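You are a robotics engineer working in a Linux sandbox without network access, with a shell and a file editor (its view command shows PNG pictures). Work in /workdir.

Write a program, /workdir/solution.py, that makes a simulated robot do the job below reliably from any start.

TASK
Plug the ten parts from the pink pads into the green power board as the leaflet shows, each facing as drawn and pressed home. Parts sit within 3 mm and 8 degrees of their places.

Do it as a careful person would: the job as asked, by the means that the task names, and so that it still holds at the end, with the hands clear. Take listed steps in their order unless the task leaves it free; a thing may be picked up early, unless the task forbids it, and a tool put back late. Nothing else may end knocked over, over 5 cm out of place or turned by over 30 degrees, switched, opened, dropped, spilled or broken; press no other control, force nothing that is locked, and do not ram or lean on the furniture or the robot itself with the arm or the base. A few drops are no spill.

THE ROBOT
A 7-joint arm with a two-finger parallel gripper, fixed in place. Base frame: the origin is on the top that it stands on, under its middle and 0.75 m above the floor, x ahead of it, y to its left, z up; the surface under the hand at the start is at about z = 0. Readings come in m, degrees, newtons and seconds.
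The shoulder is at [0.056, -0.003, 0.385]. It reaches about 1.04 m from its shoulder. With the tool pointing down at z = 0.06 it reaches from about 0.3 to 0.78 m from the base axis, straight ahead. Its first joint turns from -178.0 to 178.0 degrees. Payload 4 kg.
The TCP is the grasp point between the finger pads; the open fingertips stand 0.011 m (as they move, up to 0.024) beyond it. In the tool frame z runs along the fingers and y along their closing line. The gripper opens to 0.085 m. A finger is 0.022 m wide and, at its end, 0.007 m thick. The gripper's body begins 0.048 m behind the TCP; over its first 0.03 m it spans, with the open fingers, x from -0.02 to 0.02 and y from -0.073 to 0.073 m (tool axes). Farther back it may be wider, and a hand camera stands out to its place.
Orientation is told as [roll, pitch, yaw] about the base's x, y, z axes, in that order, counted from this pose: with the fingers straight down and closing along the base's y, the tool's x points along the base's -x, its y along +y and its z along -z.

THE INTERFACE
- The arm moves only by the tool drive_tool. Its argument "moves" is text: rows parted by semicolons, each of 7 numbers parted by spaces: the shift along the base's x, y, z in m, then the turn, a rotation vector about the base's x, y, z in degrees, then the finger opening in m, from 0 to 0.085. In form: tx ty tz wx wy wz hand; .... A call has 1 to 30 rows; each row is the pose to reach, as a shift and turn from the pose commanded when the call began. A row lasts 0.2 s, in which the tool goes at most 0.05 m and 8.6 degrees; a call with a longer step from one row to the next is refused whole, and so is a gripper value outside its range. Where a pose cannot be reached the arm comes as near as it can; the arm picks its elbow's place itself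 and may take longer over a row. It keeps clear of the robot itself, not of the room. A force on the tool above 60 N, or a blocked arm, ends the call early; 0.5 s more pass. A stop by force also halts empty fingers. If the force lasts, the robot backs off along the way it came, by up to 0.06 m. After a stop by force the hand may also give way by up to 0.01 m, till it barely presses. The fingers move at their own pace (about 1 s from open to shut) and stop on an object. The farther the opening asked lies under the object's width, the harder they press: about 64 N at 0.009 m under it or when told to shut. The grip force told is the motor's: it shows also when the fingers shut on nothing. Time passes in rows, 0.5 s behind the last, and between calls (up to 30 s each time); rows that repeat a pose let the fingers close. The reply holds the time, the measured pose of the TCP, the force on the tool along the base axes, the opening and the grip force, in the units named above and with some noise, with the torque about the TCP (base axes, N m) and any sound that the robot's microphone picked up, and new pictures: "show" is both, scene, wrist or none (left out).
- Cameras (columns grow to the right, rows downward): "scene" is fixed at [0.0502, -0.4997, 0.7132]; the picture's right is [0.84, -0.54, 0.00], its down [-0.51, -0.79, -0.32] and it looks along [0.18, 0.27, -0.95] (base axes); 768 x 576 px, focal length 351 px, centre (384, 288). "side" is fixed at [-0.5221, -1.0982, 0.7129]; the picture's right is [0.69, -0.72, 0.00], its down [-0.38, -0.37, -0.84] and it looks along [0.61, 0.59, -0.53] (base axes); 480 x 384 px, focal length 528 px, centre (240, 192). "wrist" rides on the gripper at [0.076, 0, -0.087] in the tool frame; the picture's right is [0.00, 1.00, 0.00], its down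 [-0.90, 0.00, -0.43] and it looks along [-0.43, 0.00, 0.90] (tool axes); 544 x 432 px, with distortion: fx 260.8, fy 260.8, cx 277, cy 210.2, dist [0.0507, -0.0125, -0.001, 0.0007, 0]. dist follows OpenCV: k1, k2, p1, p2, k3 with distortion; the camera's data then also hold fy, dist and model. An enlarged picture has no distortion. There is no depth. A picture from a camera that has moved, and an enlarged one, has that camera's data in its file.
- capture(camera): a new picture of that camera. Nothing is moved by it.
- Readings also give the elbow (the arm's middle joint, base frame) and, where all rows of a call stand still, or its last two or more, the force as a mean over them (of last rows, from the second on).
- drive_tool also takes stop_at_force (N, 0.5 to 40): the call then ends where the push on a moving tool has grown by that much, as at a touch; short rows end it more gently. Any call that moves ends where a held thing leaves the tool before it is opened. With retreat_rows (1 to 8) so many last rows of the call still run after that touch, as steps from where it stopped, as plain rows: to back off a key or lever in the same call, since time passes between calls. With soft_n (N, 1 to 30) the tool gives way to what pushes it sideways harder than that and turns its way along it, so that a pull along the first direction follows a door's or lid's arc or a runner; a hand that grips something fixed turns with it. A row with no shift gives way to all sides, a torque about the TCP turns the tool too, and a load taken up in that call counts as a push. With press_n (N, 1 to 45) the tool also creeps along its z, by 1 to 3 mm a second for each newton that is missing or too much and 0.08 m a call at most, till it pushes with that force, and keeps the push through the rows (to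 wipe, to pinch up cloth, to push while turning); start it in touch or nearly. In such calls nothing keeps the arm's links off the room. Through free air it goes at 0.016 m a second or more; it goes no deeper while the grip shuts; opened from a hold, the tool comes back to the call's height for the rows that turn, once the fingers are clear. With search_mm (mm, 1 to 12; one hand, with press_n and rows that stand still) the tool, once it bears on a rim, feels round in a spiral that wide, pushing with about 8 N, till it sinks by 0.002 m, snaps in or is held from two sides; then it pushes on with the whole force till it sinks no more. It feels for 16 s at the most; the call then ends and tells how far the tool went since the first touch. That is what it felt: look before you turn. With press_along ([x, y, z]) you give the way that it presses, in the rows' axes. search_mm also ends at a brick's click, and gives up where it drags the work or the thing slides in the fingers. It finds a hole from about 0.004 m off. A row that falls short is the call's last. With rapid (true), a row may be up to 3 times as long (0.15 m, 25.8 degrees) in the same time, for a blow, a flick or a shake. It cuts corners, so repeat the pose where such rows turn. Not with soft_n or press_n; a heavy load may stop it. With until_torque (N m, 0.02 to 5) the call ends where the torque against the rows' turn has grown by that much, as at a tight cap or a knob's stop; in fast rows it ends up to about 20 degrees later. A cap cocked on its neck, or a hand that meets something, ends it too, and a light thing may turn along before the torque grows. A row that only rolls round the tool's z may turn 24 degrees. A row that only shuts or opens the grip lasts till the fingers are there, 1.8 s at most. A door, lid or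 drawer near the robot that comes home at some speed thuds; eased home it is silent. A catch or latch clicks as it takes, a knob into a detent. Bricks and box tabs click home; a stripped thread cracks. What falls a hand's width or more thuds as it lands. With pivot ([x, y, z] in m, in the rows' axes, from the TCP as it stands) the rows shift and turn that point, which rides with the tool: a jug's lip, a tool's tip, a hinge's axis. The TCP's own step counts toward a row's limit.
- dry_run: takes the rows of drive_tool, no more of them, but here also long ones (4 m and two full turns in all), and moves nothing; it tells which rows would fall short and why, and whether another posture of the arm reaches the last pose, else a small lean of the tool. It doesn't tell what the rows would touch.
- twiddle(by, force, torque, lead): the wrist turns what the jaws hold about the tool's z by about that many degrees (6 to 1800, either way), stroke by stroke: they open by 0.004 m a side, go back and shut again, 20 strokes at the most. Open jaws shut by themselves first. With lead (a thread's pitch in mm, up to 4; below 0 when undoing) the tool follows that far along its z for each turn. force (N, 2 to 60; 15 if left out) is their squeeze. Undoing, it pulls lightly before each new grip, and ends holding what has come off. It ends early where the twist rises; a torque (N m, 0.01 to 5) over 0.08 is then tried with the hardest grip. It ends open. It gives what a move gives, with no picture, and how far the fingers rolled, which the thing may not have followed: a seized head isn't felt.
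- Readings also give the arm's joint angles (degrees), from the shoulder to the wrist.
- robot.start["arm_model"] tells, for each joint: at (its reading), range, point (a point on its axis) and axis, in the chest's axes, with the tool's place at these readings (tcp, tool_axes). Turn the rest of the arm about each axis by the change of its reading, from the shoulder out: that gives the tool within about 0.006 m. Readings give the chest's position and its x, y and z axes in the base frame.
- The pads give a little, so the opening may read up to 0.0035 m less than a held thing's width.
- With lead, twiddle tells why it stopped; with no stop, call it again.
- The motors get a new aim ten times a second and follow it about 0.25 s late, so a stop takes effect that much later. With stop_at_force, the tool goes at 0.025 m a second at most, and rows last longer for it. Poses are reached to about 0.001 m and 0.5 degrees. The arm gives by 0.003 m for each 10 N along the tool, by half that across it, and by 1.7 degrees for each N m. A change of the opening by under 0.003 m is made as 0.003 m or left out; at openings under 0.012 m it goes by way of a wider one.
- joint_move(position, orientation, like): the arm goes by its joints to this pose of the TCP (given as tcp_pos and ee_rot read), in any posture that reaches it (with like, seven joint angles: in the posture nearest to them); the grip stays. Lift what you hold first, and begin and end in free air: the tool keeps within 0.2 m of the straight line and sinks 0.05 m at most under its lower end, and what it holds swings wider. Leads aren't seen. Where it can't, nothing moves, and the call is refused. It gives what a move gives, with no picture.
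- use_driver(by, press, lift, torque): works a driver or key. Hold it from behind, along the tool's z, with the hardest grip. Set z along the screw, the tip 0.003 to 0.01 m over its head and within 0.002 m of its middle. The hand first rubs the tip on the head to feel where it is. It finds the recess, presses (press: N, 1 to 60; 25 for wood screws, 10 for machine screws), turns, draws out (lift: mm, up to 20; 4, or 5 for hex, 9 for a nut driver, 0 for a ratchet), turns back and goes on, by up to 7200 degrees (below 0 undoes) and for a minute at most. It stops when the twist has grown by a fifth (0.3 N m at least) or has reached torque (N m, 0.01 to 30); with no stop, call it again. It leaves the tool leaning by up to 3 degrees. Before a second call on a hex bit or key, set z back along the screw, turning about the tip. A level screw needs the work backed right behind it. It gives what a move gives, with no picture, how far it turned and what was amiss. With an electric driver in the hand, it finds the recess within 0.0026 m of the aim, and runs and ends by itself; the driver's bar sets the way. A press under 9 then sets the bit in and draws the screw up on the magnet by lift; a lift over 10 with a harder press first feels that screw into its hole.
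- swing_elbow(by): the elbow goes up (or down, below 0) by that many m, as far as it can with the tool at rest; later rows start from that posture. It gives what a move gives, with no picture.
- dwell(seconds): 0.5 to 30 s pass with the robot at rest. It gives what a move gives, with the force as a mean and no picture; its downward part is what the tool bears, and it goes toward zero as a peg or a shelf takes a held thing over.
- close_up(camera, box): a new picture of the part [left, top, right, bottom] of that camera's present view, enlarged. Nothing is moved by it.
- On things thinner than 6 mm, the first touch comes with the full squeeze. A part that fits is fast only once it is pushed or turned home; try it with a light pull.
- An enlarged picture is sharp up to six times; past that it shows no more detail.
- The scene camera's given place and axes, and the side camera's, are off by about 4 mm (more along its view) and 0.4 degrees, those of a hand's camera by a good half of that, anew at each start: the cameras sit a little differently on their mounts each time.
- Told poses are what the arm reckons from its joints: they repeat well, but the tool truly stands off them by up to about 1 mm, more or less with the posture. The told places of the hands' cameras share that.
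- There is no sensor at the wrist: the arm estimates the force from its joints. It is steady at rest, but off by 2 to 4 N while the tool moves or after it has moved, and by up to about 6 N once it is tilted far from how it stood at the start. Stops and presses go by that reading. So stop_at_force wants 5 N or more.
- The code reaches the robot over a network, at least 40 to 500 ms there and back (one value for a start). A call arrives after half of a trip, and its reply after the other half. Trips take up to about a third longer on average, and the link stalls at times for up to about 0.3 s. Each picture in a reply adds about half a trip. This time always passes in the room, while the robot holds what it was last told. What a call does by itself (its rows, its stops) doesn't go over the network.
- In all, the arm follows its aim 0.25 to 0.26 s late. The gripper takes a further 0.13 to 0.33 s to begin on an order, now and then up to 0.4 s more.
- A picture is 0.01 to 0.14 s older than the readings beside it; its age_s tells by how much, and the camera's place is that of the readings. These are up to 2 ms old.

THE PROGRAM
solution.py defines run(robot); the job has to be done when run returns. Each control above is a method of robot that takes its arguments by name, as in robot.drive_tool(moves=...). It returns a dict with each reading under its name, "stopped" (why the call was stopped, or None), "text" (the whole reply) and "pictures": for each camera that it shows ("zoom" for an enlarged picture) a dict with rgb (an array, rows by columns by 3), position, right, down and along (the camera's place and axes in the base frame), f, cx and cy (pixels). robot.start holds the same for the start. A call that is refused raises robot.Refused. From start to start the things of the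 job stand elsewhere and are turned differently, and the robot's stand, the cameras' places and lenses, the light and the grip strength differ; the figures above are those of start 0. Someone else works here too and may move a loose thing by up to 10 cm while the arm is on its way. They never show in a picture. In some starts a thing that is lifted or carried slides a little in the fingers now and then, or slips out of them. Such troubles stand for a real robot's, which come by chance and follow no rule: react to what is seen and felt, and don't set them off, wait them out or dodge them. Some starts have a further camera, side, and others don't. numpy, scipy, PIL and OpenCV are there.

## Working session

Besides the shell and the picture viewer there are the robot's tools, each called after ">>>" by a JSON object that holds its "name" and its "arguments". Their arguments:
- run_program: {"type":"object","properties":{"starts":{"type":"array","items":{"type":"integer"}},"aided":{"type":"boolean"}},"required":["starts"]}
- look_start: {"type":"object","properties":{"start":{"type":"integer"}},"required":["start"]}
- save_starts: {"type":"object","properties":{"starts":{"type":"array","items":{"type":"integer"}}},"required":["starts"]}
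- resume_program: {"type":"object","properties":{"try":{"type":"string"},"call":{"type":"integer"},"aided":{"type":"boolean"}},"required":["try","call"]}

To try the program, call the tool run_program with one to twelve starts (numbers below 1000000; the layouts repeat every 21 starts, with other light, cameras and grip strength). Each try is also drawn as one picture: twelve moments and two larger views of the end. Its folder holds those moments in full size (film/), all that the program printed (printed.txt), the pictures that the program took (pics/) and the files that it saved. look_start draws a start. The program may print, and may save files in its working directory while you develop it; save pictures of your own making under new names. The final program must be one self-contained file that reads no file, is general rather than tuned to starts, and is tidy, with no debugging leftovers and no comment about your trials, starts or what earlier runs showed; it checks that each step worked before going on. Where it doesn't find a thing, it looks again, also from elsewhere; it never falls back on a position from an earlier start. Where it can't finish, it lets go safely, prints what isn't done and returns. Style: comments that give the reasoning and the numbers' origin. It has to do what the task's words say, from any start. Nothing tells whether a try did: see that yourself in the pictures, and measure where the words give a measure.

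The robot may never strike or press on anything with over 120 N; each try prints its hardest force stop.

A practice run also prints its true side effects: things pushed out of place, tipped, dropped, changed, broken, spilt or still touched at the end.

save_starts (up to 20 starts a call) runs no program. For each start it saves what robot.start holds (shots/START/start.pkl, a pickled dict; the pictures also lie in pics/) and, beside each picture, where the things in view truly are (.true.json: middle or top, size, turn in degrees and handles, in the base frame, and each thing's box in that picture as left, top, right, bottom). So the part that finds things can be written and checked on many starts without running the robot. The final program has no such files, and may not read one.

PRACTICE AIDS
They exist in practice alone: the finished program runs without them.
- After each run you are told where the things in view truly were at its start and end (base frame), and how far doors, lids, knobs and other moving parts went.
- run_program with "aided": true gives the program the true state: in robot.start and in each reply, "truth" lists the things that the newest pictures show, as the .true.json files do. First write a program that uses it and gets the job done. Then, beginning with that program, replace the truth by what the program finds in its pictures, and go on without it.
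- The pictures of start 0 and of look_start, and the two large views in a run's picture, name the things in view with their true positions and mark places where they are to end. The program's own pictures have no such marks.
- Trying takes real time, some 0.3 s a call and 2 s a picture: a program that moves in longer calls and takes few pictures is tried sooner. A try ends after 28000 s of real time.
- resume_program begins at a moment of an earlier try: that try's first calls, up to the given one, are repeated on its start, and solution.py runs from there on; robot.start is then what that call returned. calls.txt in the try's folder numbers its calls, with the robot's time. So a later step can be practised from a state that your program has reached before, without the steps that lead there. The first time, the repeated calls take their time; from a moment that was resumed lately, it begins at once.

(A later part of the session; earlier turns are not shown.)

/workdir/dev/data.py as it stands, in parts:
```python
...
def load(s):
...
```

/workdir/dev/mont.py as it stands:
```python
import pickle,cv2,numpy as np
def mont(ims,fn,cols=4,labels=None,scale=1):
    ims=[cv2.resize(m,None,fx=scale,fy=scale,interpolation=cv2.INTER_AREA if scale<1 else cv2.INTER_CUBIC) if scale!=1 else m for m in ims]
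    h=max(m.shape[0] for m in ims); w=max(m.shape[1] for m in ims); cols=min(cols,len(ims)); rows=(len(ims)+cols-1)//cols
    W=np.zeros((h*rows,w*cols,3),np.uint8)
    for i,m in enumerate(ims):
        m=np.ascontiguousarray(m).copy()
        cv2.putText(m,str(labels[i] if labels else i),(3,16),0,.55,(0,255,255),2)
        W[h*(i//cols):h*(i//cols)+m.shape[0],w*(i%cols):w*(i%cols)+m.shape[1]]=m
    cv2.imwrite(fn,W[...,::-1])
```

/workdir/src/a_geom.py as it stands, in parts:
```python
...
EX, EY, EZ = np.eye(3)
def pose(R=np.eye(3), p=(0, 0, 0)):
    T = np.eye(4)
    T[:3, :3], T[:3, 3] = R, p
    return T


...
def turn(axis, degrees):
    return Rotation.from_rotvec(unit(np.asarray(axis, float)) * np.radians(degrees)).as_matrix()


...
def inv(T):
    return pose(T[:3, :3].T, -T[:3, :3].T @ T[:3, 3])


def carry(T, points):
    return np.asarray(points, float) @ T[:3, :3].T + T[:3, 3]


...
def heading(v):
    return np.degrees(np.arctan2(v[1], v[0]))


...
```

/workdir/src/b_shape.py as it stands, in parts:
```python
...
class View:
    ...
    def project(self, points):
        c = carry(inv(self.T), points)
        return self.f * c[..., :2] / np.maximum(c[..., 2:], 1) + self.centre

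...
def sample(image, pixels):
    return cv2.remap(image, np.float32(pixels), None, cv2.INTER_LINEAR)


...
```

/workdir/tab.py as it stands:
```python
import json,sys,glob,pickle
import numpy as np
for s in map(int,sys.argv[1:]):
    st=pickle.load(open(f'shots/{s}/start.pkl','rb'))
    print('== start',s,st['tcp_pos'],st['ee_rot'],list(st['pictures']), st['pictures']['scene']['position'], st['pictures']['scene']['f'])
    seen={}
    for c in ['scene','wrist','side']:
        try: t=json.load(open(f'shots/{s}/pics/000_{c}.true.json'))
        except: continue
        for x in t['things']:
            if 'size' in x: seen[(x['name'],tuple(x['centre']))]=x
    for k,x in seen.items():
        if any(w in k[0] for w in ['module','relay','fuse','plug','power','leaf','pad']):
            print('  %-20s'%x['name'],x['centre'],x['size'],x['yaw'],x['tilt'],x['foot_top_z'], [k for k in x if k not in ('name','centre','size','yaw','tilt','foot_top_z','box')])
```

```bash
cd /workdir/dev && ls -la && cat lib.py data.py t8.py col1.py
```

```text
total 116
drwxr-xr-x 2 agent agent 4096 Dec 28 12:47 .
drwxr-xr-x 9 agent agent 4096 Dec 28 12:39 ..
-rw-r--r-- 1 agent agent 1668 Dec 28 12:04 base.py
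-rw-r--r-- 1 agent agent 3466 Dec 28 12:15 calb.py
-rw-r--r-- 1 agent agent  564 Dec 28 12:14 calb2.py
-rw-r--r-- 1 agent agent 1430 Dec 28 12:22 calf.py
-rw-r--r-- 1 agent agent 1509 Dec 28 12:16 calp.py
-rw-r--r-- 1 agent agent 1438 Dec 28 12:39 col1.py
-rw-r--r-- 1 agent agent 1444 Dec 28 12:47 data.py
-rw-r--r-- 1 agent agent  980 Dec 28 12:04 ex1.py
-rw-r--r-- 1 agent agent 1973 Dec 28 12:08 ex2.py
-rw-r--r-- 1 agent agent 2453 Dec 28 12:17 ex3.py
-rw-r--r-- 1 agent agent  612 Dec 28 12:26 ex4.py
-rw-r--r-- 1 agent agent  656 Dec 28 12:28 ex5.py
-rw-r--r-- 1 agent agent  622 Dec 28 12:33 ex6.py
-rw-r--r-- 1 agent agent 1185 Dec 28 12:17 exh.py
-rw-r--r-- 1 agent agent 4402 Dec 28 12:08 kin.py
-rw-r--r-- 1 agent agent 3027 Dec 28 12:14 lib.py
-rw-r--r-- 1 agent agent  647 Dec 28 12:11 mont.py
-rw-r--r-- 1 agent agent 3238 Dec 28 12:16 parts0.py
-rw-r--r-- 1 agent agent  723 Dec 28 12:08 t1.py
-rw-r--r-- 1 agent agent 1148 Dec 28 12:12 t2.py
-rw-r--r-- 1 agent agent  906 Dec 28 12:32 t3.py
-rw-r--r-- 1 agent agent 1197 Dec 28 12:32 t4.py
-rw-r--r-- 1 agent agent 1584 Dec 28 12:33 t5.py
-rw-r--r-- 1 agent agent 1098 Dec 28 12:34 t6.py
-rw-r--r-- 1 agent agent  911 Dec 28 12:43 t7.py
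-rw-r--r-- 1 agent agent 1026 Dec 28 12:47 t8.py
import pickle,glob,json,sys,os,time
for _f in sorted(glob.glob('/workdir/src/[a-y]_*.py')): exec(compile(open(_f).read(),_f,'exec'))
exec(open('/workdir/dev/mont.py').read())
np.set_printoptions(precision=2,suppress=True,linewidth=170)
def draw(view,shape,T,others=(),img=None,blur=.2):
    im=view.rgb.copy() if img is None else img
    m=Matches(shape,T,view,.6,others)
    if not len(m.points): return im
    g,w,met=m.gaps(T,blur)
    for p,k in zip(m.pixels,met):
        cv2.circle(im,(int(p[0]*16+.5),int(p[1]*16+.5)),18,(0,255,255) if k>.4 else (255,60,0),-1,cv2.LINE_AA,4)
    return im
def crop(im,view,T,shape,half=170):
    c=view.project(carry(T,shape.middle)).astype(int); im=cv2.copyMakeBorder(im,600,600,600,600,0); c=np.clip(c,-300,800)+600
    return im[c[1]-half:c[1]+half,c[0]-half:c[0]+half]
def calibrate(make,P,groups,free,reaches=(1.5,1,.6,.5,.4),pri=.02,verbose=True,pitch=1.):
    """groups: list of dict(T=object pose, views=[View], others=..). Each view gets own small pose offset."""
    P=dict(P)
    for reach in reaches:
        S=Shape(make(P),pitch); dS=[]
        for k in free:
            for e in (1e-3,-1e-3):
                Q=dict(P); Q[k]+=e; s=Shape(make(Q),pitch)
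                if len(s.core)==len(S.core): break
            dS.append((s,e))
        n=len(free); nv=sum(len(g['views']) for g in groups); N=n+6*len(groups)+6*nv
        ms=[];iv=0
        for gi,g in enumerate(groups):
            g.setdefault('d',[np.zeros(6) for v in g['views']])
            for vi,v in enumerate(g['views']):
                T=nudged(g['T'],g['d'][vi]); m=Matches(S,T,v,reach,g.get('others',lambda v:())(v)); eye=carry(inv(T),v.T[:3,3])
                D=np.stack([(s.edges(eye)[0][m.index]-m.points)/e for s,e in dS],2) if n else np.zeros((len(m.points),3,0))
                ms.append((gi,vi,iv,m,D)); iv+=1
        for blur in reach*np.array([.5,.4,.3,.25,.2]):
            H=np.eye(N)*1e-3; b=np.zeros(N); H[:n,:n]+=np.eye(n)*pri*100
            for gi,vi,iv,m,D in ms:
                g=groups[gi]; T=nudged(g['T'],g['d'][vi])
                i1=n+6*gi; i2=n+6*len(groups)+6*iv
                W=1/np.array(g.get('sd',[.4]*3+[.002]*3))**2
                H[i2:i2+6,i2:i2+6]+=np.diag(W); b[i2:i2+6]-=W*g['d'][vi]
                if not len(m.points): continue
                gap,w,_=m.gaps(T,blur); J=m.slopes(T); Jp=np.einsum('ni,nik->nk',J[:,:3]@T[:3,:3],D)
                idx=np.r_[np.arange(n),i1+np.arange(6),i2+np.arange(6)]; JJ=np.c_[Jp,J,J]
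                H[np.ix_(idx,idx)]+=JJ.T*w@JJ/.04; b[idx]+=JJ.T@(w*gap)/.04
            x=np.linalg.solve(H,b)
            for i,k in enumerate(free): P[k]+=x[i]
            for gi,g in enumerate(groups): g['T']=nudged(g['T'],x[n+6*gi:n+6*gi+6])
            for gi,vi,iv,m,D in ms:
                groups[gi]['d'][vi]=groups[gi]['d'][vi]+x[n+6*len(groups)+6*iv:][:6]; m.points=m.points+D@x[:n]
    sd=np.sqrt(np.diag(np.linalg.inv(H)))[:n]
    if verbose: print(' '.join('%s=%.2f(%d)'%(k,P[k],s*100) for k,s in zip(free,sd)))
    return P
exec(open('/workdir/dev/lib.py').read())
KIND={'controller module':CONTROLLER,'display module':DISPLAY,'driver module':DRIVER,'radio module':RADIO,'relay':RELAY,'red blade fuse':RED_FUSE,'blue blade fuse':BLUE_FUSE,'terminal plug':PLUG}
RUNS={1:'012',3:'012',2:'013',4:'013',7:'013',8:'013',16:'013',17:'013'}
def load(s):
    L,tr,sc=pickle.load(open(f'/workdir/runs/{RUNS[s]}_start{s}/log.pkl','rb'))
    b=[x for x in tr if x['name']=='power board'][0]; T=pose(turn(EZ,b['yaw']),np.r_[np.array(b['centre'][:2])*1e3,22]); G=[]
    for l in L[:4]:
        v=View(l['z'],l['T0']@CAMERA); Tk,q,H=fit(BOARD,T,[v],(6,4,2.5,1.2,.6)); G.append((inv(v.T)@Tk,v.T))
    def res(x):
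        X=nudged(np.eye(4),x[:6]); B=nudged(T,np.r_[x[6:8],0,0,0,x[8]])
        return np.r_[np.ravel([difference(g[1]@X@g[0],B)/([.3]*3+[.003]*3) for g in G]),x[:6]/([2.5]*3+[.004]*3)]
    o=least_squares(res,np.zeros(9)); cam=CAMERA@nudged(np.eye(4),o.x[:6]); B=nudged(T,np.r_[o.x[6:8],0,0,0,o.x[8]])
    groups={}
    for l in L: groups.setdefault((l['tag'][0],tuple(l['tag'][1])),[]).append(View(l['z'],l['T0']@cam))
    px=[]
    for (n,c),V in groups.items():
        if n=='pad':
            for v in V:
                P=np.array(c)+np.dstack([*np.meshgrid(np.arange(-45,45,3.),np.arange(-45,45,3.)),np.full((30,30),-4.)]); px.append(sample(v.rgb,v.project(P)).reshape(-1,3))
    pink=np.median(np.concatenate(px),0)
    return groups,tr,np.array(PINK)/pink,B,o
exec(open('/workdir/dev/data.py').read())
ims=[];lab=[];OUT={}
for s in map(int,sys.argv[1:]):
    groups,tr,bal,B,o=load(s); print('start',s,'bal',bal,'cost',o.cost,o.x[:3],o.x[6:8])
    for (n,c),V in groups.items():
        if n not in KIND: continue
        k=KIND[n]; c=np.array(c); t=time.time()
        ev=[Evidence(v,bal,c,k.radius+3) for v in V]
        g=guesses(k,ev,shift(c+[2,-3,1]-k.shape.middle),anyhow(4)); t1=time.time()
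        T,m,sh=best_fit(k,ev,g)
        x=[x for x in tr if x['name']==n and np.allclose(np.array(x['centre'])*1e3,c)][0]
        print('  %-12s n%d match %.2f share %.2f'%(k.name[:12],len(g),m,sh),(carry(T,k.shape.middle)-c).round(1),'tilt %.0f/%d yaw %.0f/%d'%(np.degrees(np.arccos(T[2,2])),x['tilt'],heading(T[:3,0]),x['yaw']),'%.1f %.1fs'%(t1-t,time.time()-t1))
        OUT[s,n,tuple(c)]=T
        for v in V: ims.append(crop(draw(v,k.shape,T),v,T,k.shape,170)); lab.append('%d %.2f %.2f'%(s,m,sh))
pickle.dump(OUT,open('/tmp/poses.pkl','wb'))
mont(ims[:40],'pics/m1.png',10,lab,.55)
import pickle
def run(robot):
    arm=Arm(robot); LOG=[]
    tr=robot.start['truth']; tr=tr['things'] if isinstance(tr,dict) else tr
    parts=[(x['name'],np.array(x['centre'])*1e3,x) for x in tr if 'size' in x and any(w in x['name'] for w in('module','relay','fuse','plug')) and 'pad' not in x['name']]
    b=[np.array(x['centre'])*1e3 for x in tr if x['name']=='power board'][0]
    W=pose(turn(EZ,45 if b[0]>200 else 0))
    room=np.concatenate([solids(((-92,115),(-140,300),(0,103))),placed(W,solids(((-300,900),(-1400,500),(-50,65)),((-70,150),(-1200,-738),(0,270)),((275,900),(-1400,500),(0,100)),((375,900),(-1400,500),(0,170)),((560,900),(-1400,500),(0,900))))])
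    scr=room[[0,2]]
    oc=robot.close_up
    def cu(**k):
        r=oc(**k); LOG.append(dict(tag=tag,z=r['pictures']['zoom'],gap=arm.gap,q=arm.q,T0=arm.T,cam=arm.camera)); return r
    robot.close_up=cu
    def views(name,c,dist,width,n):
        nonlocal tag
        taken=[]
        for i in range(n):
            try: arm.face(c,dist,room,taken,scr)
            except Mishap as e: print(name,e); continue
            tag=(name,c); v=arm.look(c,width); taken.append(v.T[:3,3])
    tag=None
    views('board',np.r_[b[:2],22],260,270,4)
    for p in ([40,-210,10],[45,-650,10]): views('pad',carry(W,p),290,290,2)
    for n,c,x in parts: views(n,c,190,65,2)
    pickle.dump((LOG,tr,robot.start['pictures']['scene']),open('log.pkl','wb')); print(len(LOG),len(parts))
```

```bash
cd /workdir/dev && cat t3.py t4.py; python ../tab.py 1 | head -40; ls ../shots/1 ../shots/1/pics; python - <<'E'
import json
d=json.load(open('/workdir/shots/1/pics/000_scene.true.json'))
print(json.dumps(d)[:1500])
E
```

```text
exec(open('dev/lib.py').read())
def truth(s):
    seen={}
    for c in ['scene','wrist','side']:
        t=json.load(open(f'shots/{s}/pics/000_{c}.true.json'))
        for x in t['things']:
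            if 'size' in x: seen[(x['name'],tuple(x['centre']))]=x
    return list(seen.values())
if __name__=='__main__':
  ims=[]
  for s in range(21):
    st=pickle.load(open(f'shots/{s}/start.pkl','rb')); v=View(st['pictures']['scene'])
    R=turn(EZ,45 if s in(1,7) else 0)
    X,Y=np.meshgrid(np.arange(-130,260,2.),np.arange(100,-950,-2.)); P=np.dstack([X,Y,0*X])@R.T
    im=sample(v.rgb,v.project(P))
    P[...,2]=100; im2=sample(v.rgb,v.project(P)); im[:120]=im2[:120]
    for x in range(-100,260,100): im[:,(x+130)//2]=im[:,(x+130)//2]//2+np.uint8([0,127,127])
    for y in range(0,-950,-100): im[(100-y)//2]=im[(100-y)//2]//2+np.uint8([0,127,127])
    ims.append(im)
  mont(ims,'pics/m1.png',11,None,.85)
exec(open('dev/lib.py').read())
def wire(im,v,T,lo,hi,col=(0,255,255),k=1,o=(0,0)):
    C=np.array(list(itertools.product(*zip(lo,hi))),float); 
    for i in range(8):
        for b in (1,2,4):
            if not i&b:
                w=carry(T,C[i]+(C[i|b]-C[i])*np.linspace(0,1,12)[:,None]); w=w[carry(inv(v.T),w)[:,2]>20]
                if len(w)>1: cv2.polylines(im,[(((v.project(w)+.5)*k-o)*16).astype(np.int32)],False,col,1,cv2.LINE_AA,4)
if __name__=='__main__':
  ims=[]
  L,D,lean,H=400,190,20,290
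  for s,cam,x,y,yaw in [(3,'side',-55,-745,-90),(1,'side',-60,-755,-90),(9,'side',-45,-745,-90),(10,'side',-70,-755,-90),(11,'side',-55,-755,-90),(2,'scene',-55,-760,-90)]:
    st=pickle.load(open(f'shots/{s}/start.pkl','rb')); v=View(st['pictures'][cam])
    T=pose(turn(EZ,45 if s in(1,7) else 0))@pose(turn(EZ,yaw),[x,y,0]); k=2
    im=cv2.resize(v.rgb,None,fx=k,fy=k,interpolation=cv2.INTER_CUBIC)
    wire(im,v,T,(0,0,0),(L,D,2),k=k); wire(im,v,T@pose(turn(EX,-lean)),(0,0,0),(L,2,H),k=k)
    c=(v.project(carry(T,[L/2,60,120]))*k).astype(int); c=np.clip(c,[300,260],np.array(im.shape[1::-1])-[300,260]); ims.append(im[c[1]-260:c[1]+260,c[0]-300:c[0]+300])
  mont(ims,'pics/m1.png',3)
../shots/1:
pics
start.pkl

../shots/1/pics:
000_scene.json
000_scene.png
000_scene.true.json
000_side.json
000_side.png
000_side.true.json
000_wrist.json
000_wrist.png
000_wrist.true.json
{"time_s": 0.0, "things": [{"name": "power board", "centre": [0.34, -0.269, 0.016], "size": [0.216, 0.138, 0.031], "yaw": -45.0, "tilt": 0, "foot_top_z": [0.0, 0.031], "box": [369, 287, 488, 394]}, {"name": "controller module", "centre": [0.197, -0.06, 0.018], "size": [0.046, 0.018, 0.014], "yaw": -45.0, "tilt": 0, "foot_top_z": [0.011, 0.025], "box": [348, 253, 365, 267]}, {"name": "display module", "centre": [0.288, -0.119, 0.012], "size": [0.034, 0.028, 0.014], "yaw": -156.0, "tilt": 41, "foot_top_z": [-0.006, 0.03], "box": [389, 272, 403, 284]}, {"name": "driver module", "centre": [0.153, -0.092, 0.022], "size": [0.02, 0.016, 0.021], "yaw": 45.0, "tilt": 0, "foot_top_z": [0.011, 0.032], "box": [333, 266, 343, 277]}, {"name": "driver module", "centre": [0.209, -0.186, 0.014], "size": [0.02, 0.016, 0.021], "yaw": -94.0, "tilt": 101, "foot_top_z": [0.004, 0.023], "box": [359, 299, 369, 310]}, {"name": "radio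 module", "centre": [0.144, -0.16, 0.03], "size": [0.02, 0.005, 0.038], "yaw": -45.0, "tilt": 3, "foot_top_z": [0.011, 0.05], "box": [329, 286, 338, 298]}, {"name": "relay", "centre": [0.581, -0.383, 0.01], "size": [0.022, 0.015, 0.032], "yaw": 32.0, "tilt": 90, "foot_top_z": [0.0, 0.021], "box": [551, 368, 573, 387]}, {"name": "relay", "centre": [0.553, -0.418, 0.025], "size": [0.022, 0.015, 0.032], "yaw": 45.0, "tilt": 0, "foot_top_z": [0.009, 0.041], "box": [551, 386, 570, 403]}, {"name": "red blade fuse", "centre": [0.515, -0.457, 0.02], "size": [0.019, 0.005, 0.019],Traceback (most recent call last):
  File "/workdir/dev/../tab.py", line 4, in <module>
    st=pickle.load(open(f'shots/{s}/start.pkl','rb'))
                   ~~~~^^^^^^^^^^^^^^^^^^^^^^^^^^^^^
FileNotFoundError: [Errno 2] No such file or directory: 'shots/1/start.pkl'
```

View /workdir/shots/3/pics/000_scene.png

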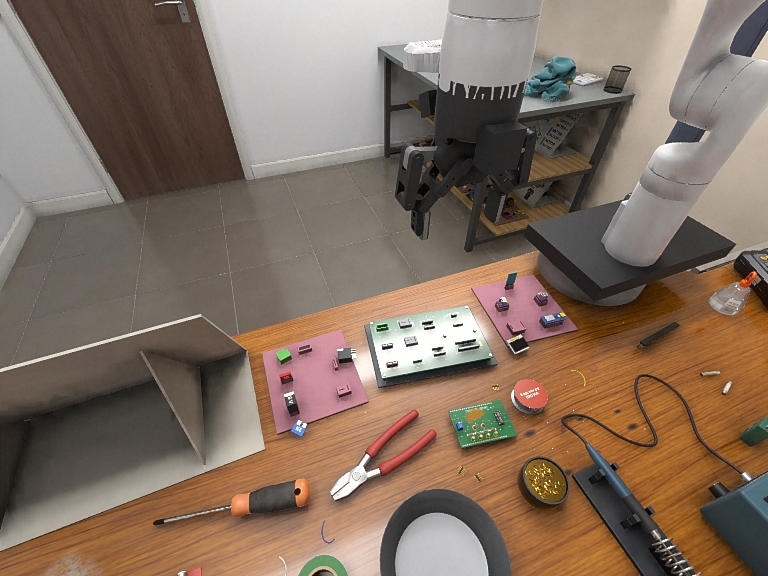

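```bash
cd /workdir && cat dev/mont.py && python dev/t8.py 2 4
```

```text
import pickle,cv2,numpy as np
def mont(ims,fn,cols=4,labels=None,scale=1):
    ims=[cv2.resize(m,None,fx=scale,fy=scale,interpolation=cv2.INTER_AREA if scale<1 else cv2.INTER_CUBIC) if scale!=1 else m for m in ims]
    h=max(m.shape[0] for m in ims); w=max(m.shape[1] for m in ims); cols=min(cols,len(ims)); rows=(len(ims)+cols-1)//cols
    W=np.zeros((h*rows,w*cols,3),np.uint8)
    for i,m in enumerate(ims):
        m=np.ascontiguousarray(m).copy()
        cv2.putText(m,str(labels[i] if labels else i),(3,16),0,.55,(0,255,255),2)
        W[h*(i//cols):h*(i//cols)+m.shape[0],w*(i%cols):w*(i%cols)+m.shape[1]]=m
    cv2.imwrite(fn,W[...,::-1])
start 2 bal [0.81 0.8  0.88] cost 4.186597680418618 [-1.67  1.39 -0.7 ] [ 0.16 -0.49]
  controller   n1 match 0.97 share 0.65 [-0.5  0.3  0.1] tilt 0/0 yaw -92/-92 0.3 0.0s
  display      n6 match 0.97 share 0.82 [ 0.3 -0.4 -0.3] tilt 1/0 yaw -2/-2 0.2 0.2s
  driver       n2 match 0.78 share 0.42 [-0.  -0.2  0. ] tilt 5/0 yaw -1/-2 0.3 0.1s
  driver       n2 match 0.88 share 0.77 [ 0.7  0.2 -0.9] tilt 0/0 yaw -92/-92 0.1 0.0s
  radio        n2 match 0.20 share 0.38 [ 1.2 -1.1 -2.6] tilt 6/2 yaw -91/-92 0.2 0.0s
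  relay        n6 match 0.69 share 0.60 [ 0.3 -0.7 -0.2] tilt 103/102 yaw 135/135 0.2 0.1s
  relay        n6 match 0.15 share 0.60 [-0.2 -0.   0.4] tilt 1/0 yaw 0/-1 0.1 0.1s
  red fuse     n3 match 0.71 share 0.66 [ 0.  -0.4  0.5] tilt 1/0 yaw -91/-91 0.2 0.0s
  blue fuse    n6 match 0.83 share 0.85 [ 0.6 -0.8  1.1] tilt 88/87 yaw 179/-1 0.2 0.1s
start 4 bal [0.96 0.93 1.03] cost 9.23384337965134 [ 0.3  -2.68 -2.12] [-0.05  1.07]
  controller   n1 match 0.94 share 0.76 [-0.6  0.8  0.2] tilt 0/0 yaw -86/-86 0.1 0.0s
  display      n5 match 0.97 share 0.76 [-0.5  1.  -0.2] tilt 0/0 yaw 4/4 0.1 0.1s
  driver       n1 match 0.57 share 0.73 [ 0.3  0.9 -0. ] tilt 1/0 yaw 4/4 0.1 0.0s
  driver       n3 match 0.78 share 0.47 [-0.1  1.4 -1.8] tilt 10/0 yaw -85/-86 0.1 0.1s
  radio        n1 match 0.43 share 0.57 [-0.6  0.4 -0.9] tilt 2/2 yaw -86/-86 0.1 0.0s
  relay        n6 match 0.32 share 0.23 [-4.9 -0.7  4.2] tilt 25/0 yaw -5/-1 0.1 0.1s
  red fuse     n6 match 0.69 share 0.57 [-0.1  0.9  0.6] tilt 1/0 yaw -91/-91 0.1 0.1s
  blue fuse    n6 match 0.90 share 0.79 [-1.5  1.6  2.2] tilt 86/87 yaw 68/68 0.1 0.1s
  terminal plu n6 match 0.77 share 0.84 [-0.6  0.8 -0.7] tilt 90/90 yaw -97/-97 0.2 0.1s
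```

View /workdir/pics/m1.png

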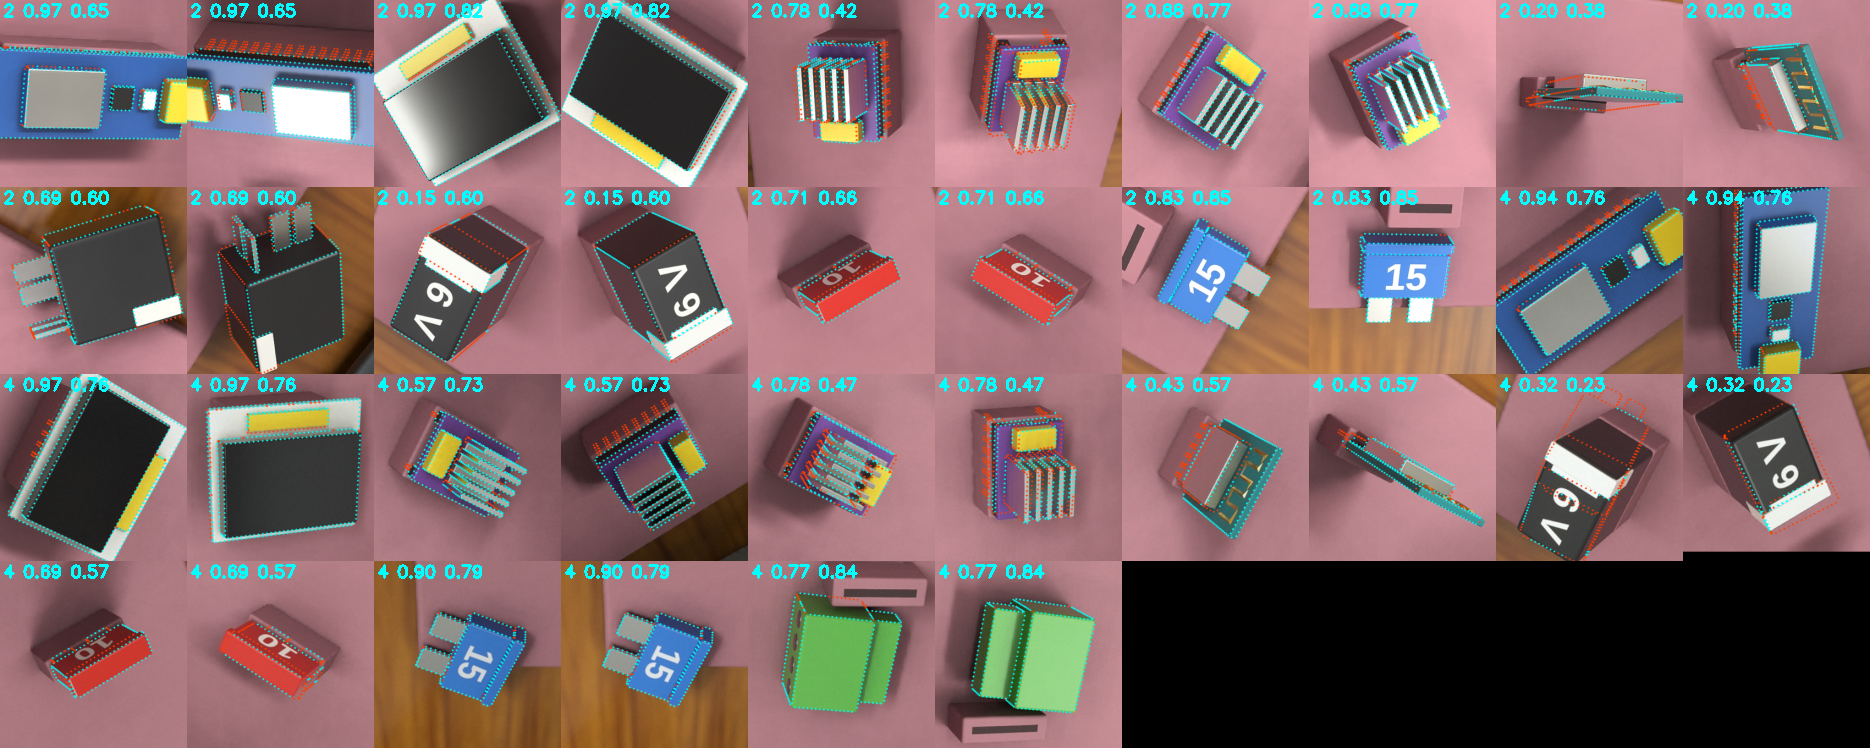

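```bash
cd /workdir && python tab.py 2 | cut -c1-170; cat dev/calp.py; cat dev/parts0.py | head -50; python - <<'E'
import pickle
L,tr,sc=pickle.load(open('/workdir/runs/013_start2/log.pkl','rb'))
print([ (x['name']) for x in tr])
E
```

```text
== start 2 [-0.0354, -0.4586, 0.2407] [-0.1, 0.0, 0.0] ['scene', 'wrist', 'side'] [ 0.3963 -0.6481  0.5502] 393.5
  power board          [0.042, -0.427, 0.016] [0.216, 0.138, 0.031] -92.0 0 [0.0, 0.031] []
  controller module    [0.097, -0.186, 0.018] [0.046, 0.018, 0.014] -92.0 0 [0.011, 0.025] []
  display module       [0.09, -0.26, 0.018] [0.034, 0.028, 0.014] -2.0 0 [0.011, 0.025] []
  driver module        [0.043, -0.175, 0.022] [0.02, 0.016, 0.021] -2.0 0 [0.011, 0.032] []
  driver module        [0.034, -0.259, 0.022] [0.02, 0.016, 0.021] -92.0 0 [0.011, 0.032] []
  radio module         [-0.013, -0.215, 0.03] [0.02, 0.005, 0.038] -92.0 2 [0.011, 0.05] []
  relay                [0.043, -0.567, 0.013] [0.022, 0.015, 0.032] 135.0 102 [0.0, 0.025] []
  relay                [0.106, -0.689, 0.025] [0.022, 0.015, 0.032] -1.0 0 [0.009, 0.041] []
  red blade fuse       [0.052, -0.688, 0.02] [0.019, 0.005, 0.019] -91.0 0 [0.011, 0.03] []
  blue blade fuse      [0.108, -0.579, 0.008] [0.019, 0.005, 0.019] -1.0 87 [0.005, 0.011] []
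  terminal plug        [0.004, -0.733, 0.009] [0.021, 0.013, 0.022] 124.0 81 [-0.001, 0.02] []
  relay pad            [0.057, -0.646, 0.009] [0.15, 0.16, 0.017] -91.0 0 [0.0, 0.017] []
  module pad           [0.044, -0.217, 0.011] [0.15, 0.16, 0.023] -92.0 0 [0.0, 0.023] []
exec(open('dev/lib.py').read()); exec(open('dev/parts0.py').read())
L=pickle.load(open('runs/005_start0/log.pkl','rb'))
X=nudged(np.eye(4),np.r_[.11,.89,-.31,np.radians([-.1,-.07,.2])])
four=lambda y:[turn(EZ,y+90*k) for k in range(4)]
two=lambda y:[turn(EZ,y+180*k) for k in range(2)]
J={'controller':[([34,39,44],(83,-174,18),two(-93))],'display':[([35,40,45],(75,-248,18),two(-3))],
'driver':[([36,41,46],(29,-162,22),two(-3)),([37,42,47],(19,-245,22),two(-93))],'radio':[([38,43,48],(-28,-201,30),two(-93))],
'relay':[([59,64,69,74,79],(45,-591,25),two(-5)),([60,65,70,75,80],(95,-680,25),two(-5))],
'fuse':[([61,66,71,76,81],(41,-675,20),two(-95)[:1]),([62,67,72,77,82],(130,-655,7),[turn(EZ,45+a)@turn(EX,106) for a in(0,180)])],
'plug':[([63,68,73,78,83],(32,-624,13),[turn(EZ,-10+a)@turn(EX,90) for a in(0,90,180,270)])]}
ims=[];GG={}
for k,jobs in J.items():
    S=Shape(MK[k](PP[k])); G=[]
    for I,c,Rs in jobs:
        V=[View(L[i]['z'],X) for i in I]; q,T=search(S,V,np.array(c)+[0,0,1],Rs); print(k,round(q,2),T[:3,3],heading(T[:3,0]))
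        G.append(dict(T=T,views=V,I=I))
    free=[p for p in PP[k] if not(k=='relay' and p[0]=='b') and p not in('sh','y0')]
    P=calibrate(MK[k],PP[k],G,free,(3,2.5,2,1.5,1,.7,.5)); S=Shape(MK[k](P)); PP[k]=P
    GG[k]=[(g['I'],g['T'],g['d']) for g in G]
    g=G[-1]
    for v,d in list(zip(g['views'],g['d']))[:3]:
        T=nudged(g['T'],d); ims.append(crop(draw(v,S,T),v,T,S,165))
pickle.dump((PP,GG),open('/tmp/pp.pkl','wb'))
mont(ims,'pics/m1.png',6)
def pins(n,y,P,z0=-6): return [box(span((i-(n-1)/2)*2.54,.64),span(y,.64),(z0,0),'metal') for i in range(n)]
def strip(n,y,P): return [box(span(0,n*2.54+P.get('se',0)),span(y,P.get('sw',2.5)),(0,P['sh']),'black',.1)]+pins(n,y,P)
PP={}
PP['controller']=dict(sh=2.5,t=1.6,x0=-22,x1=22,w=18,ux0=-24,ux1=-16,uw=8,uh=4,mx0=1,mx1=17,mw=13,mh=3,cx=-5,cw=5,ch=1,bx=-11.5,bl=3,bw=4,bh=2)
def controller(P):
    z=P['sh']+P['t']
    return strip(15,7.62,P)+strip(15,-7.62,P)+[box((P['x0'],P['x1']),span(0,P['w']),(P['sh'],z),'blue',.2),box((P['ux0'],P['ux1']),span(0,P['uw']),(z,z+P['uh']),'yellow',.6),box((P['mx0'],P['mx1']),span(0,P['mw']),(z,z+P['mh']),'metal',.2),box(span(P['cx'],P['cw']),span(0,P['cw']),(z,z+P['ch']),'black',.1),box(span(P['bx'],P['bl']),span(0,P['bw']),(z,z+P['bh']),'white',.1)]
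PP['display']=dict(sh=2.5,t=1.6,l=34,w=28,sl=31,y0=-12,y1=9,h=3.5,yl=18,yy0=9.7,yy1=13,yh=1.5)
def display(P):
    z=P['sh']+P['t']
    return strip(7,11.5,P)+strip(4,-11.5,P)+[box(span(0,P['l']),span(0,P['w']),(P['sh'],z),'white',.2),box(span(0,P['sl']),(P['y0'],P['y1']),(z,z+P['h']),'black',.3),box(span(0,P['yl']),(P['yy0'],P['yy1']),(z,z+P['yh']),'yellow',.2)]
PP['driver']=dict(sh=2.5,t=1.6,l=20.4,w=15.5,hx0=-3.5,hx1=7.5,hp=2.5,ht=1,hh=11,hb=2,yx0=-9.5,yx1=-5,yw=9,yh=4)
def driver(P):
    z=P['sh']+P['t']
    return strip(8,6.35,P)+strip(8,-6.35,P)+[box(span(0,P['l']),span(0,P['w']),(P['sh'],z),'purple',.2),box((P['yx0'],P['yx1']),span(0,P['yw']),(z,z+P['yh']),'yellow',.4)]+[box((P['hx0'],P['hx1']),span(i*P['hp'],P['ht']),(z,z+P['hh']),'metal') for i in range(-2,3)]
PP['radio']=dict(sh=2.5,l=20,y0=.4,y1=2,z0=2.5,z1=32.5,ml=15,my=-2.5,mz0=5,mz1=20)
def radio(P):
    return strip(6,0,P)+[box(span(0,P['l']),(P['y0'],P['y1']),(P['z0'],P['z1']),'teal',.2),box(span(0,P['ml']),(P['my'],P['y0']),(P['mz0'],P['mz1']),'metal',.2)]
PP['relay']=dict(l=22,w=15,h=23.5,x0=-11.2,x1=-7.5,ww=15.4,z0=16,z1=24,px=-6,pw=11,b1x=-7,b1l=9.5,bt=.8,b2x=3.5,b2l=8.5,bz=-8)
def relay(P):
    return [box(span(0,P['l']),span(0,P['w']),(0,P['h']),'black',.7),box((P['x0'],P['x1']),span(0,P['ww']),(P['z0'],P['z1']),'white',.3),box((P['x1'],P['px']),span(0,P['pw']),(P['h'],)*2,'white'),box(span(P['b1x'],P['bt']),span(0,P['b1l']),(P['bz'],0),'metal'),box(span(P['b2x'],P['b2l']),span(0,P['bt']),(P['bz'],0),'metal')]
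PP['fuse']=dict(l=18.2,w=4.2,h=10,cl=19,cw=5,ch=12.5,bx=4.6,bl=5.2,bt=.7,bz=-6.3)
def fuse(P):
    return [box(span(0,P['l']),span(0,P['w']),(0,P['h']),'blue',.4),box(span(0,P['cl']),span(0,P['cw']),(P['h'],P['ch']),'blue',.4)]+[box(span(s*P['bx'],P['bl']),span(0,P['bt']),(P['bz'],0),'metal') for s in(1,-1)]
PP['plug']=dict(l=21,y0=-6.5,y1=6.5,h=14.5,nl=19,nw=6,nz=-7.5)
def plug(P):
    return [box(span(0,P['l']),(P['y0'],P['y1']),(0,P['h']),'green',.6),box(span(0,P['nl']),span(0,P['nw']),(P['nz'],0),'green',.3)]
MK=dict(controller=controller,display=display,driver=driver,radio=radio,relay=relay,fuse=fuse,plug=plug)
def search(S,V,c,Rs,jit=1.5,n=6,seed=0):
    rng=np.random.default_rng(seed); out=[]
    for R in Rs:
        for i in range(n):
            T=pose(R,np.array(c)-R@S.middle+(rng.normal(size=3)*jit if i else 0)); T,q,H=fit(S,T,V,(4,2.5,1.2,.6)); out.append((q,T))
    out.sort(key=lambda a:-a[0]); return out[0]
['power board', 'controller module', 'display module', 'driver module', 'driver module', 'radio module', 'relay', 'relay', 'red blade fuse', 'blue blade fuse', 'terminal plug', 'relay pad', 'pin header offcut', 'module pad', 'lamp circuit board', 'pliers']
```

```bash
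cd /workdir && cat > dev/t9.py <<'E'
exec(open('/workdir/dev/data.py').read())
ims=[]
for s in (1,7,17):
    groups,tr,bal,B,o=load(s)
    pads=[V for (n,c),V in groups.items() if n=='pad']
    for name,V in zip(('module pad','relay pad'),pads):
        x=[x for x in tr if x['name']==name][0]; T=pose(turn(EZ,x['yaw']),np.r_[np.array(x['centre'][:2])*1e3,0])
        X,Y=np.meshgrid(np.arange(-90,90,.33),np.arange(95,-95,-.33))
        v=V[0]; im=sample(v.rgb,v.project(carry(T,np.dstack([X,Y,0*X+17]))))
        for k in range(-80,81,20):
            im[::4,int((k+90)/.33)]=(0,255,255); im[int((95-k)/.33),::4]=(0,255,255)
        ims.append(im)
mont(ims[::2]+ims[1::2],'pics/m1.png',3)
E
python dev/t9.py
```

```text
Traceback (most recent call last):
  File "/workdir/dev/t9.py", line 7, in <module>
    x=[x for x in tr if x['name']==name][0]; T=pose(turn(EZ,x['yaw']),np.r_[np.array(x['centre'][:2])*1e3,0])
      ~~~~~~~~~~~~~~~~~~~~~~~~~~~~~~~~~~^^^
IndexError: list index out of range
```

View /workdir/pics/m1.png

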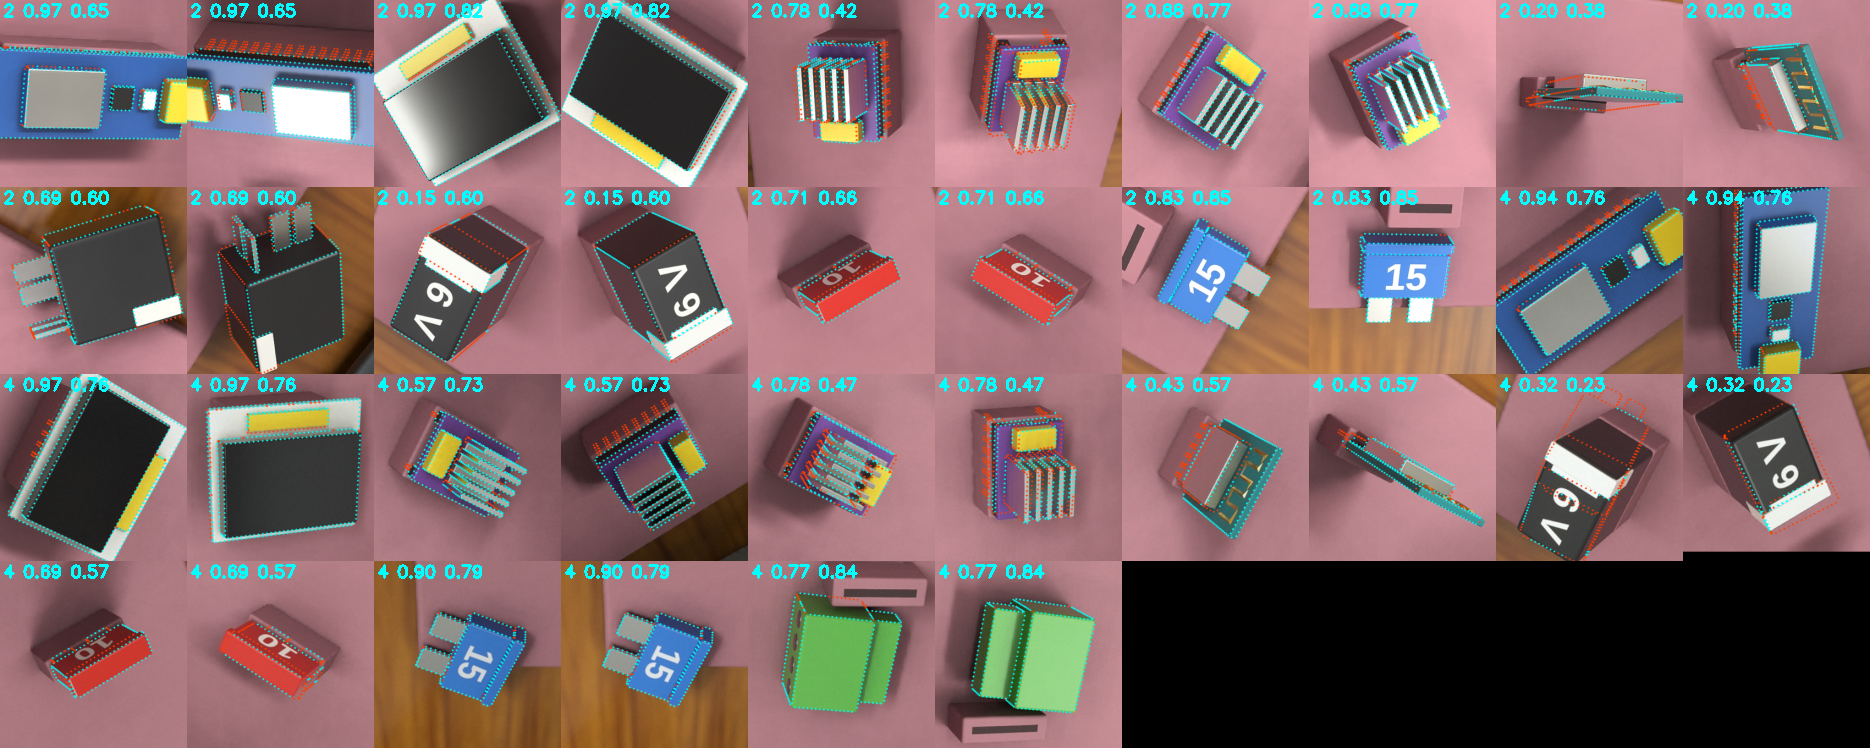

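```bash
cd /workdir && cat >> dev/data.py <<'E'
def layout(s):
    seen={}
    for k in (s%21,s%21+21):
      for c in ['scene','wrist','side']:
        f=f'/workdir/shots/{k}/pics/000_{c}.true.json'
        if os.path.exists(f):
          for x in json.load(open(f))['things']:
            if 'size' in x: seen.setdefault((x['name'],tuple(np.round(x['centre'],2))),x)
    return list(seen.values())
def padpose(s,name):
    x=[x for x in layout(s) if x['name']==name]
    return pose(turn(EZ,x[0]['yaw']),np.r_[np.array(x[0]['centre'][:2])*1e3,0]) if x else None
E
python - <<'E'
exec(open('/workdir/dev/data.py').read())
for s in range(21):
    out=[]
    for pn,names in (('module pad',('controller module','display module','driver module','radio module')),('relay pad',('relay','red blade fuse'))):
        T=padpose(s,pn)
        if T is None: out.append('none'); continue
        for x in layout(s):
            if x['name'] in names and x['tilt']<5:
                p=carry(inv(T),np.array(x['centre'])*1e3); out.append('%s(%.0f,%.0f|%.0f)'%(x['name'][:3],p[0],p[1],(x['yaw']-heading(T[:3,0])+180)%360-180))
    print(s,' '.join(out))
E
sed -i "s/x=\[x for x in tr if x\['name'\]==name\]\[0\]; T=pose(turn(EZ,x\['yaw'\]),np.r_\[np.array(x\['centre'\]\[:2\])\*1e3,0\])/T=padpose(s,name)/; s/(1,7,17)/(3,8,17)/" dev/t9.py; python dev/t9.py
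```

```text
0 none none
1 con(-33,52|0) dri(-42,-2|90) rad(0,-57|0) rel(42,50|90) red(42,-4|0)
2 con(-33,52|0) dis(41,47|90) dri(-42,-2|90) dri(42,-9|0) rad(-0,-57|0) rel(42,50|90) red(42,-4|0)
3 con(-34,53|0) dri(-42,-1|90) dri(42,-8|0) rad(-0,-56|0) rel(42,50|90) red(42,-4|0)
4 con(-32,52|0) dis(42,48|90) dri(-41,-2|90) dri(43,-8|0) rad(0,-56|0) rel(43,50|90) red(42,-4|0)
5 con(-33,52|0) dis(42,47|90) dri(-43,-2|90) dri(42,-9|0) rad(-1,-57|0) rel(42,50|90) red(42,-4|0)
6 none rel(42,50|90) red(42,-4|0)
7 con(-33,52|0) dri(-42,-2|90) rad(0,-57|0) none
8 con(-33,51|0) dis(42,48|90) dri(-42,-3|90) rad(-0,-57|0) none
9 none none
10 none none
11 con(-34,52|0) dis(41,48|90) dri(-42,-2|90) dri(42,-7|0) rad(-0,-56|0) rel(42,50|90) red(42,-4|0)
12 con(-33,52|0) dis(41,49|90) dri(-41,-2|90) dri(42,-8|0) rad(1,-56|0) rel(42,50|90) red(42,-4|0)
13 con(-33,52|0) dis(42,48|90) dri(-42,-1|90) dri(42,-8|0) rad(0,-56|0) rel(42,50|90) red(42,-4|0)
14 none none
15 none none
16 con(-32,51|0) dis(42,47|90) dri(-42,-2|90) dri(42,-9|0) rad(0,-57|0) rel(42,50|90) red(42,-4|0)
17 con(-33,51|0) dri(-42,-3|90) dri(42,-9|0) rad(0,-58|0) rel(42,50|90) red(42,-4|0)
18 con(-33,52|0) dis(42,48|90) dri(-42,-2|90) dri(42,-9|0) rad(-0,-57|0) rel(42,50|90) red(42,-5|0)
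19 none none
20 none noneTraceback (most recent call last):
  File "/workdir/dev/t9.py", line 9, in <module>
    v=V[0]; im=sample(v.rgb,v.project(carry(T,np.dstack([X,Y,0*X+17]))))
                                      ~~~~~^^^^^^^^^^^^^^^^^^^^^^^^^^^
  File "/workdir/src/a_geom.py", line 48, in carry
    return np.asarray(points, float) @ T[:3, :3].T + T[:3, 3]
                                       ~^^^^^^^^
TypeError: 'NoneType' object is not subscriptable
```

```bash
cd /workdir && sed -i "s/(3,8,17)/(2,3,17)/" dev/t9.py; python dev/t9.py && echo ok
```

```text
ok
```

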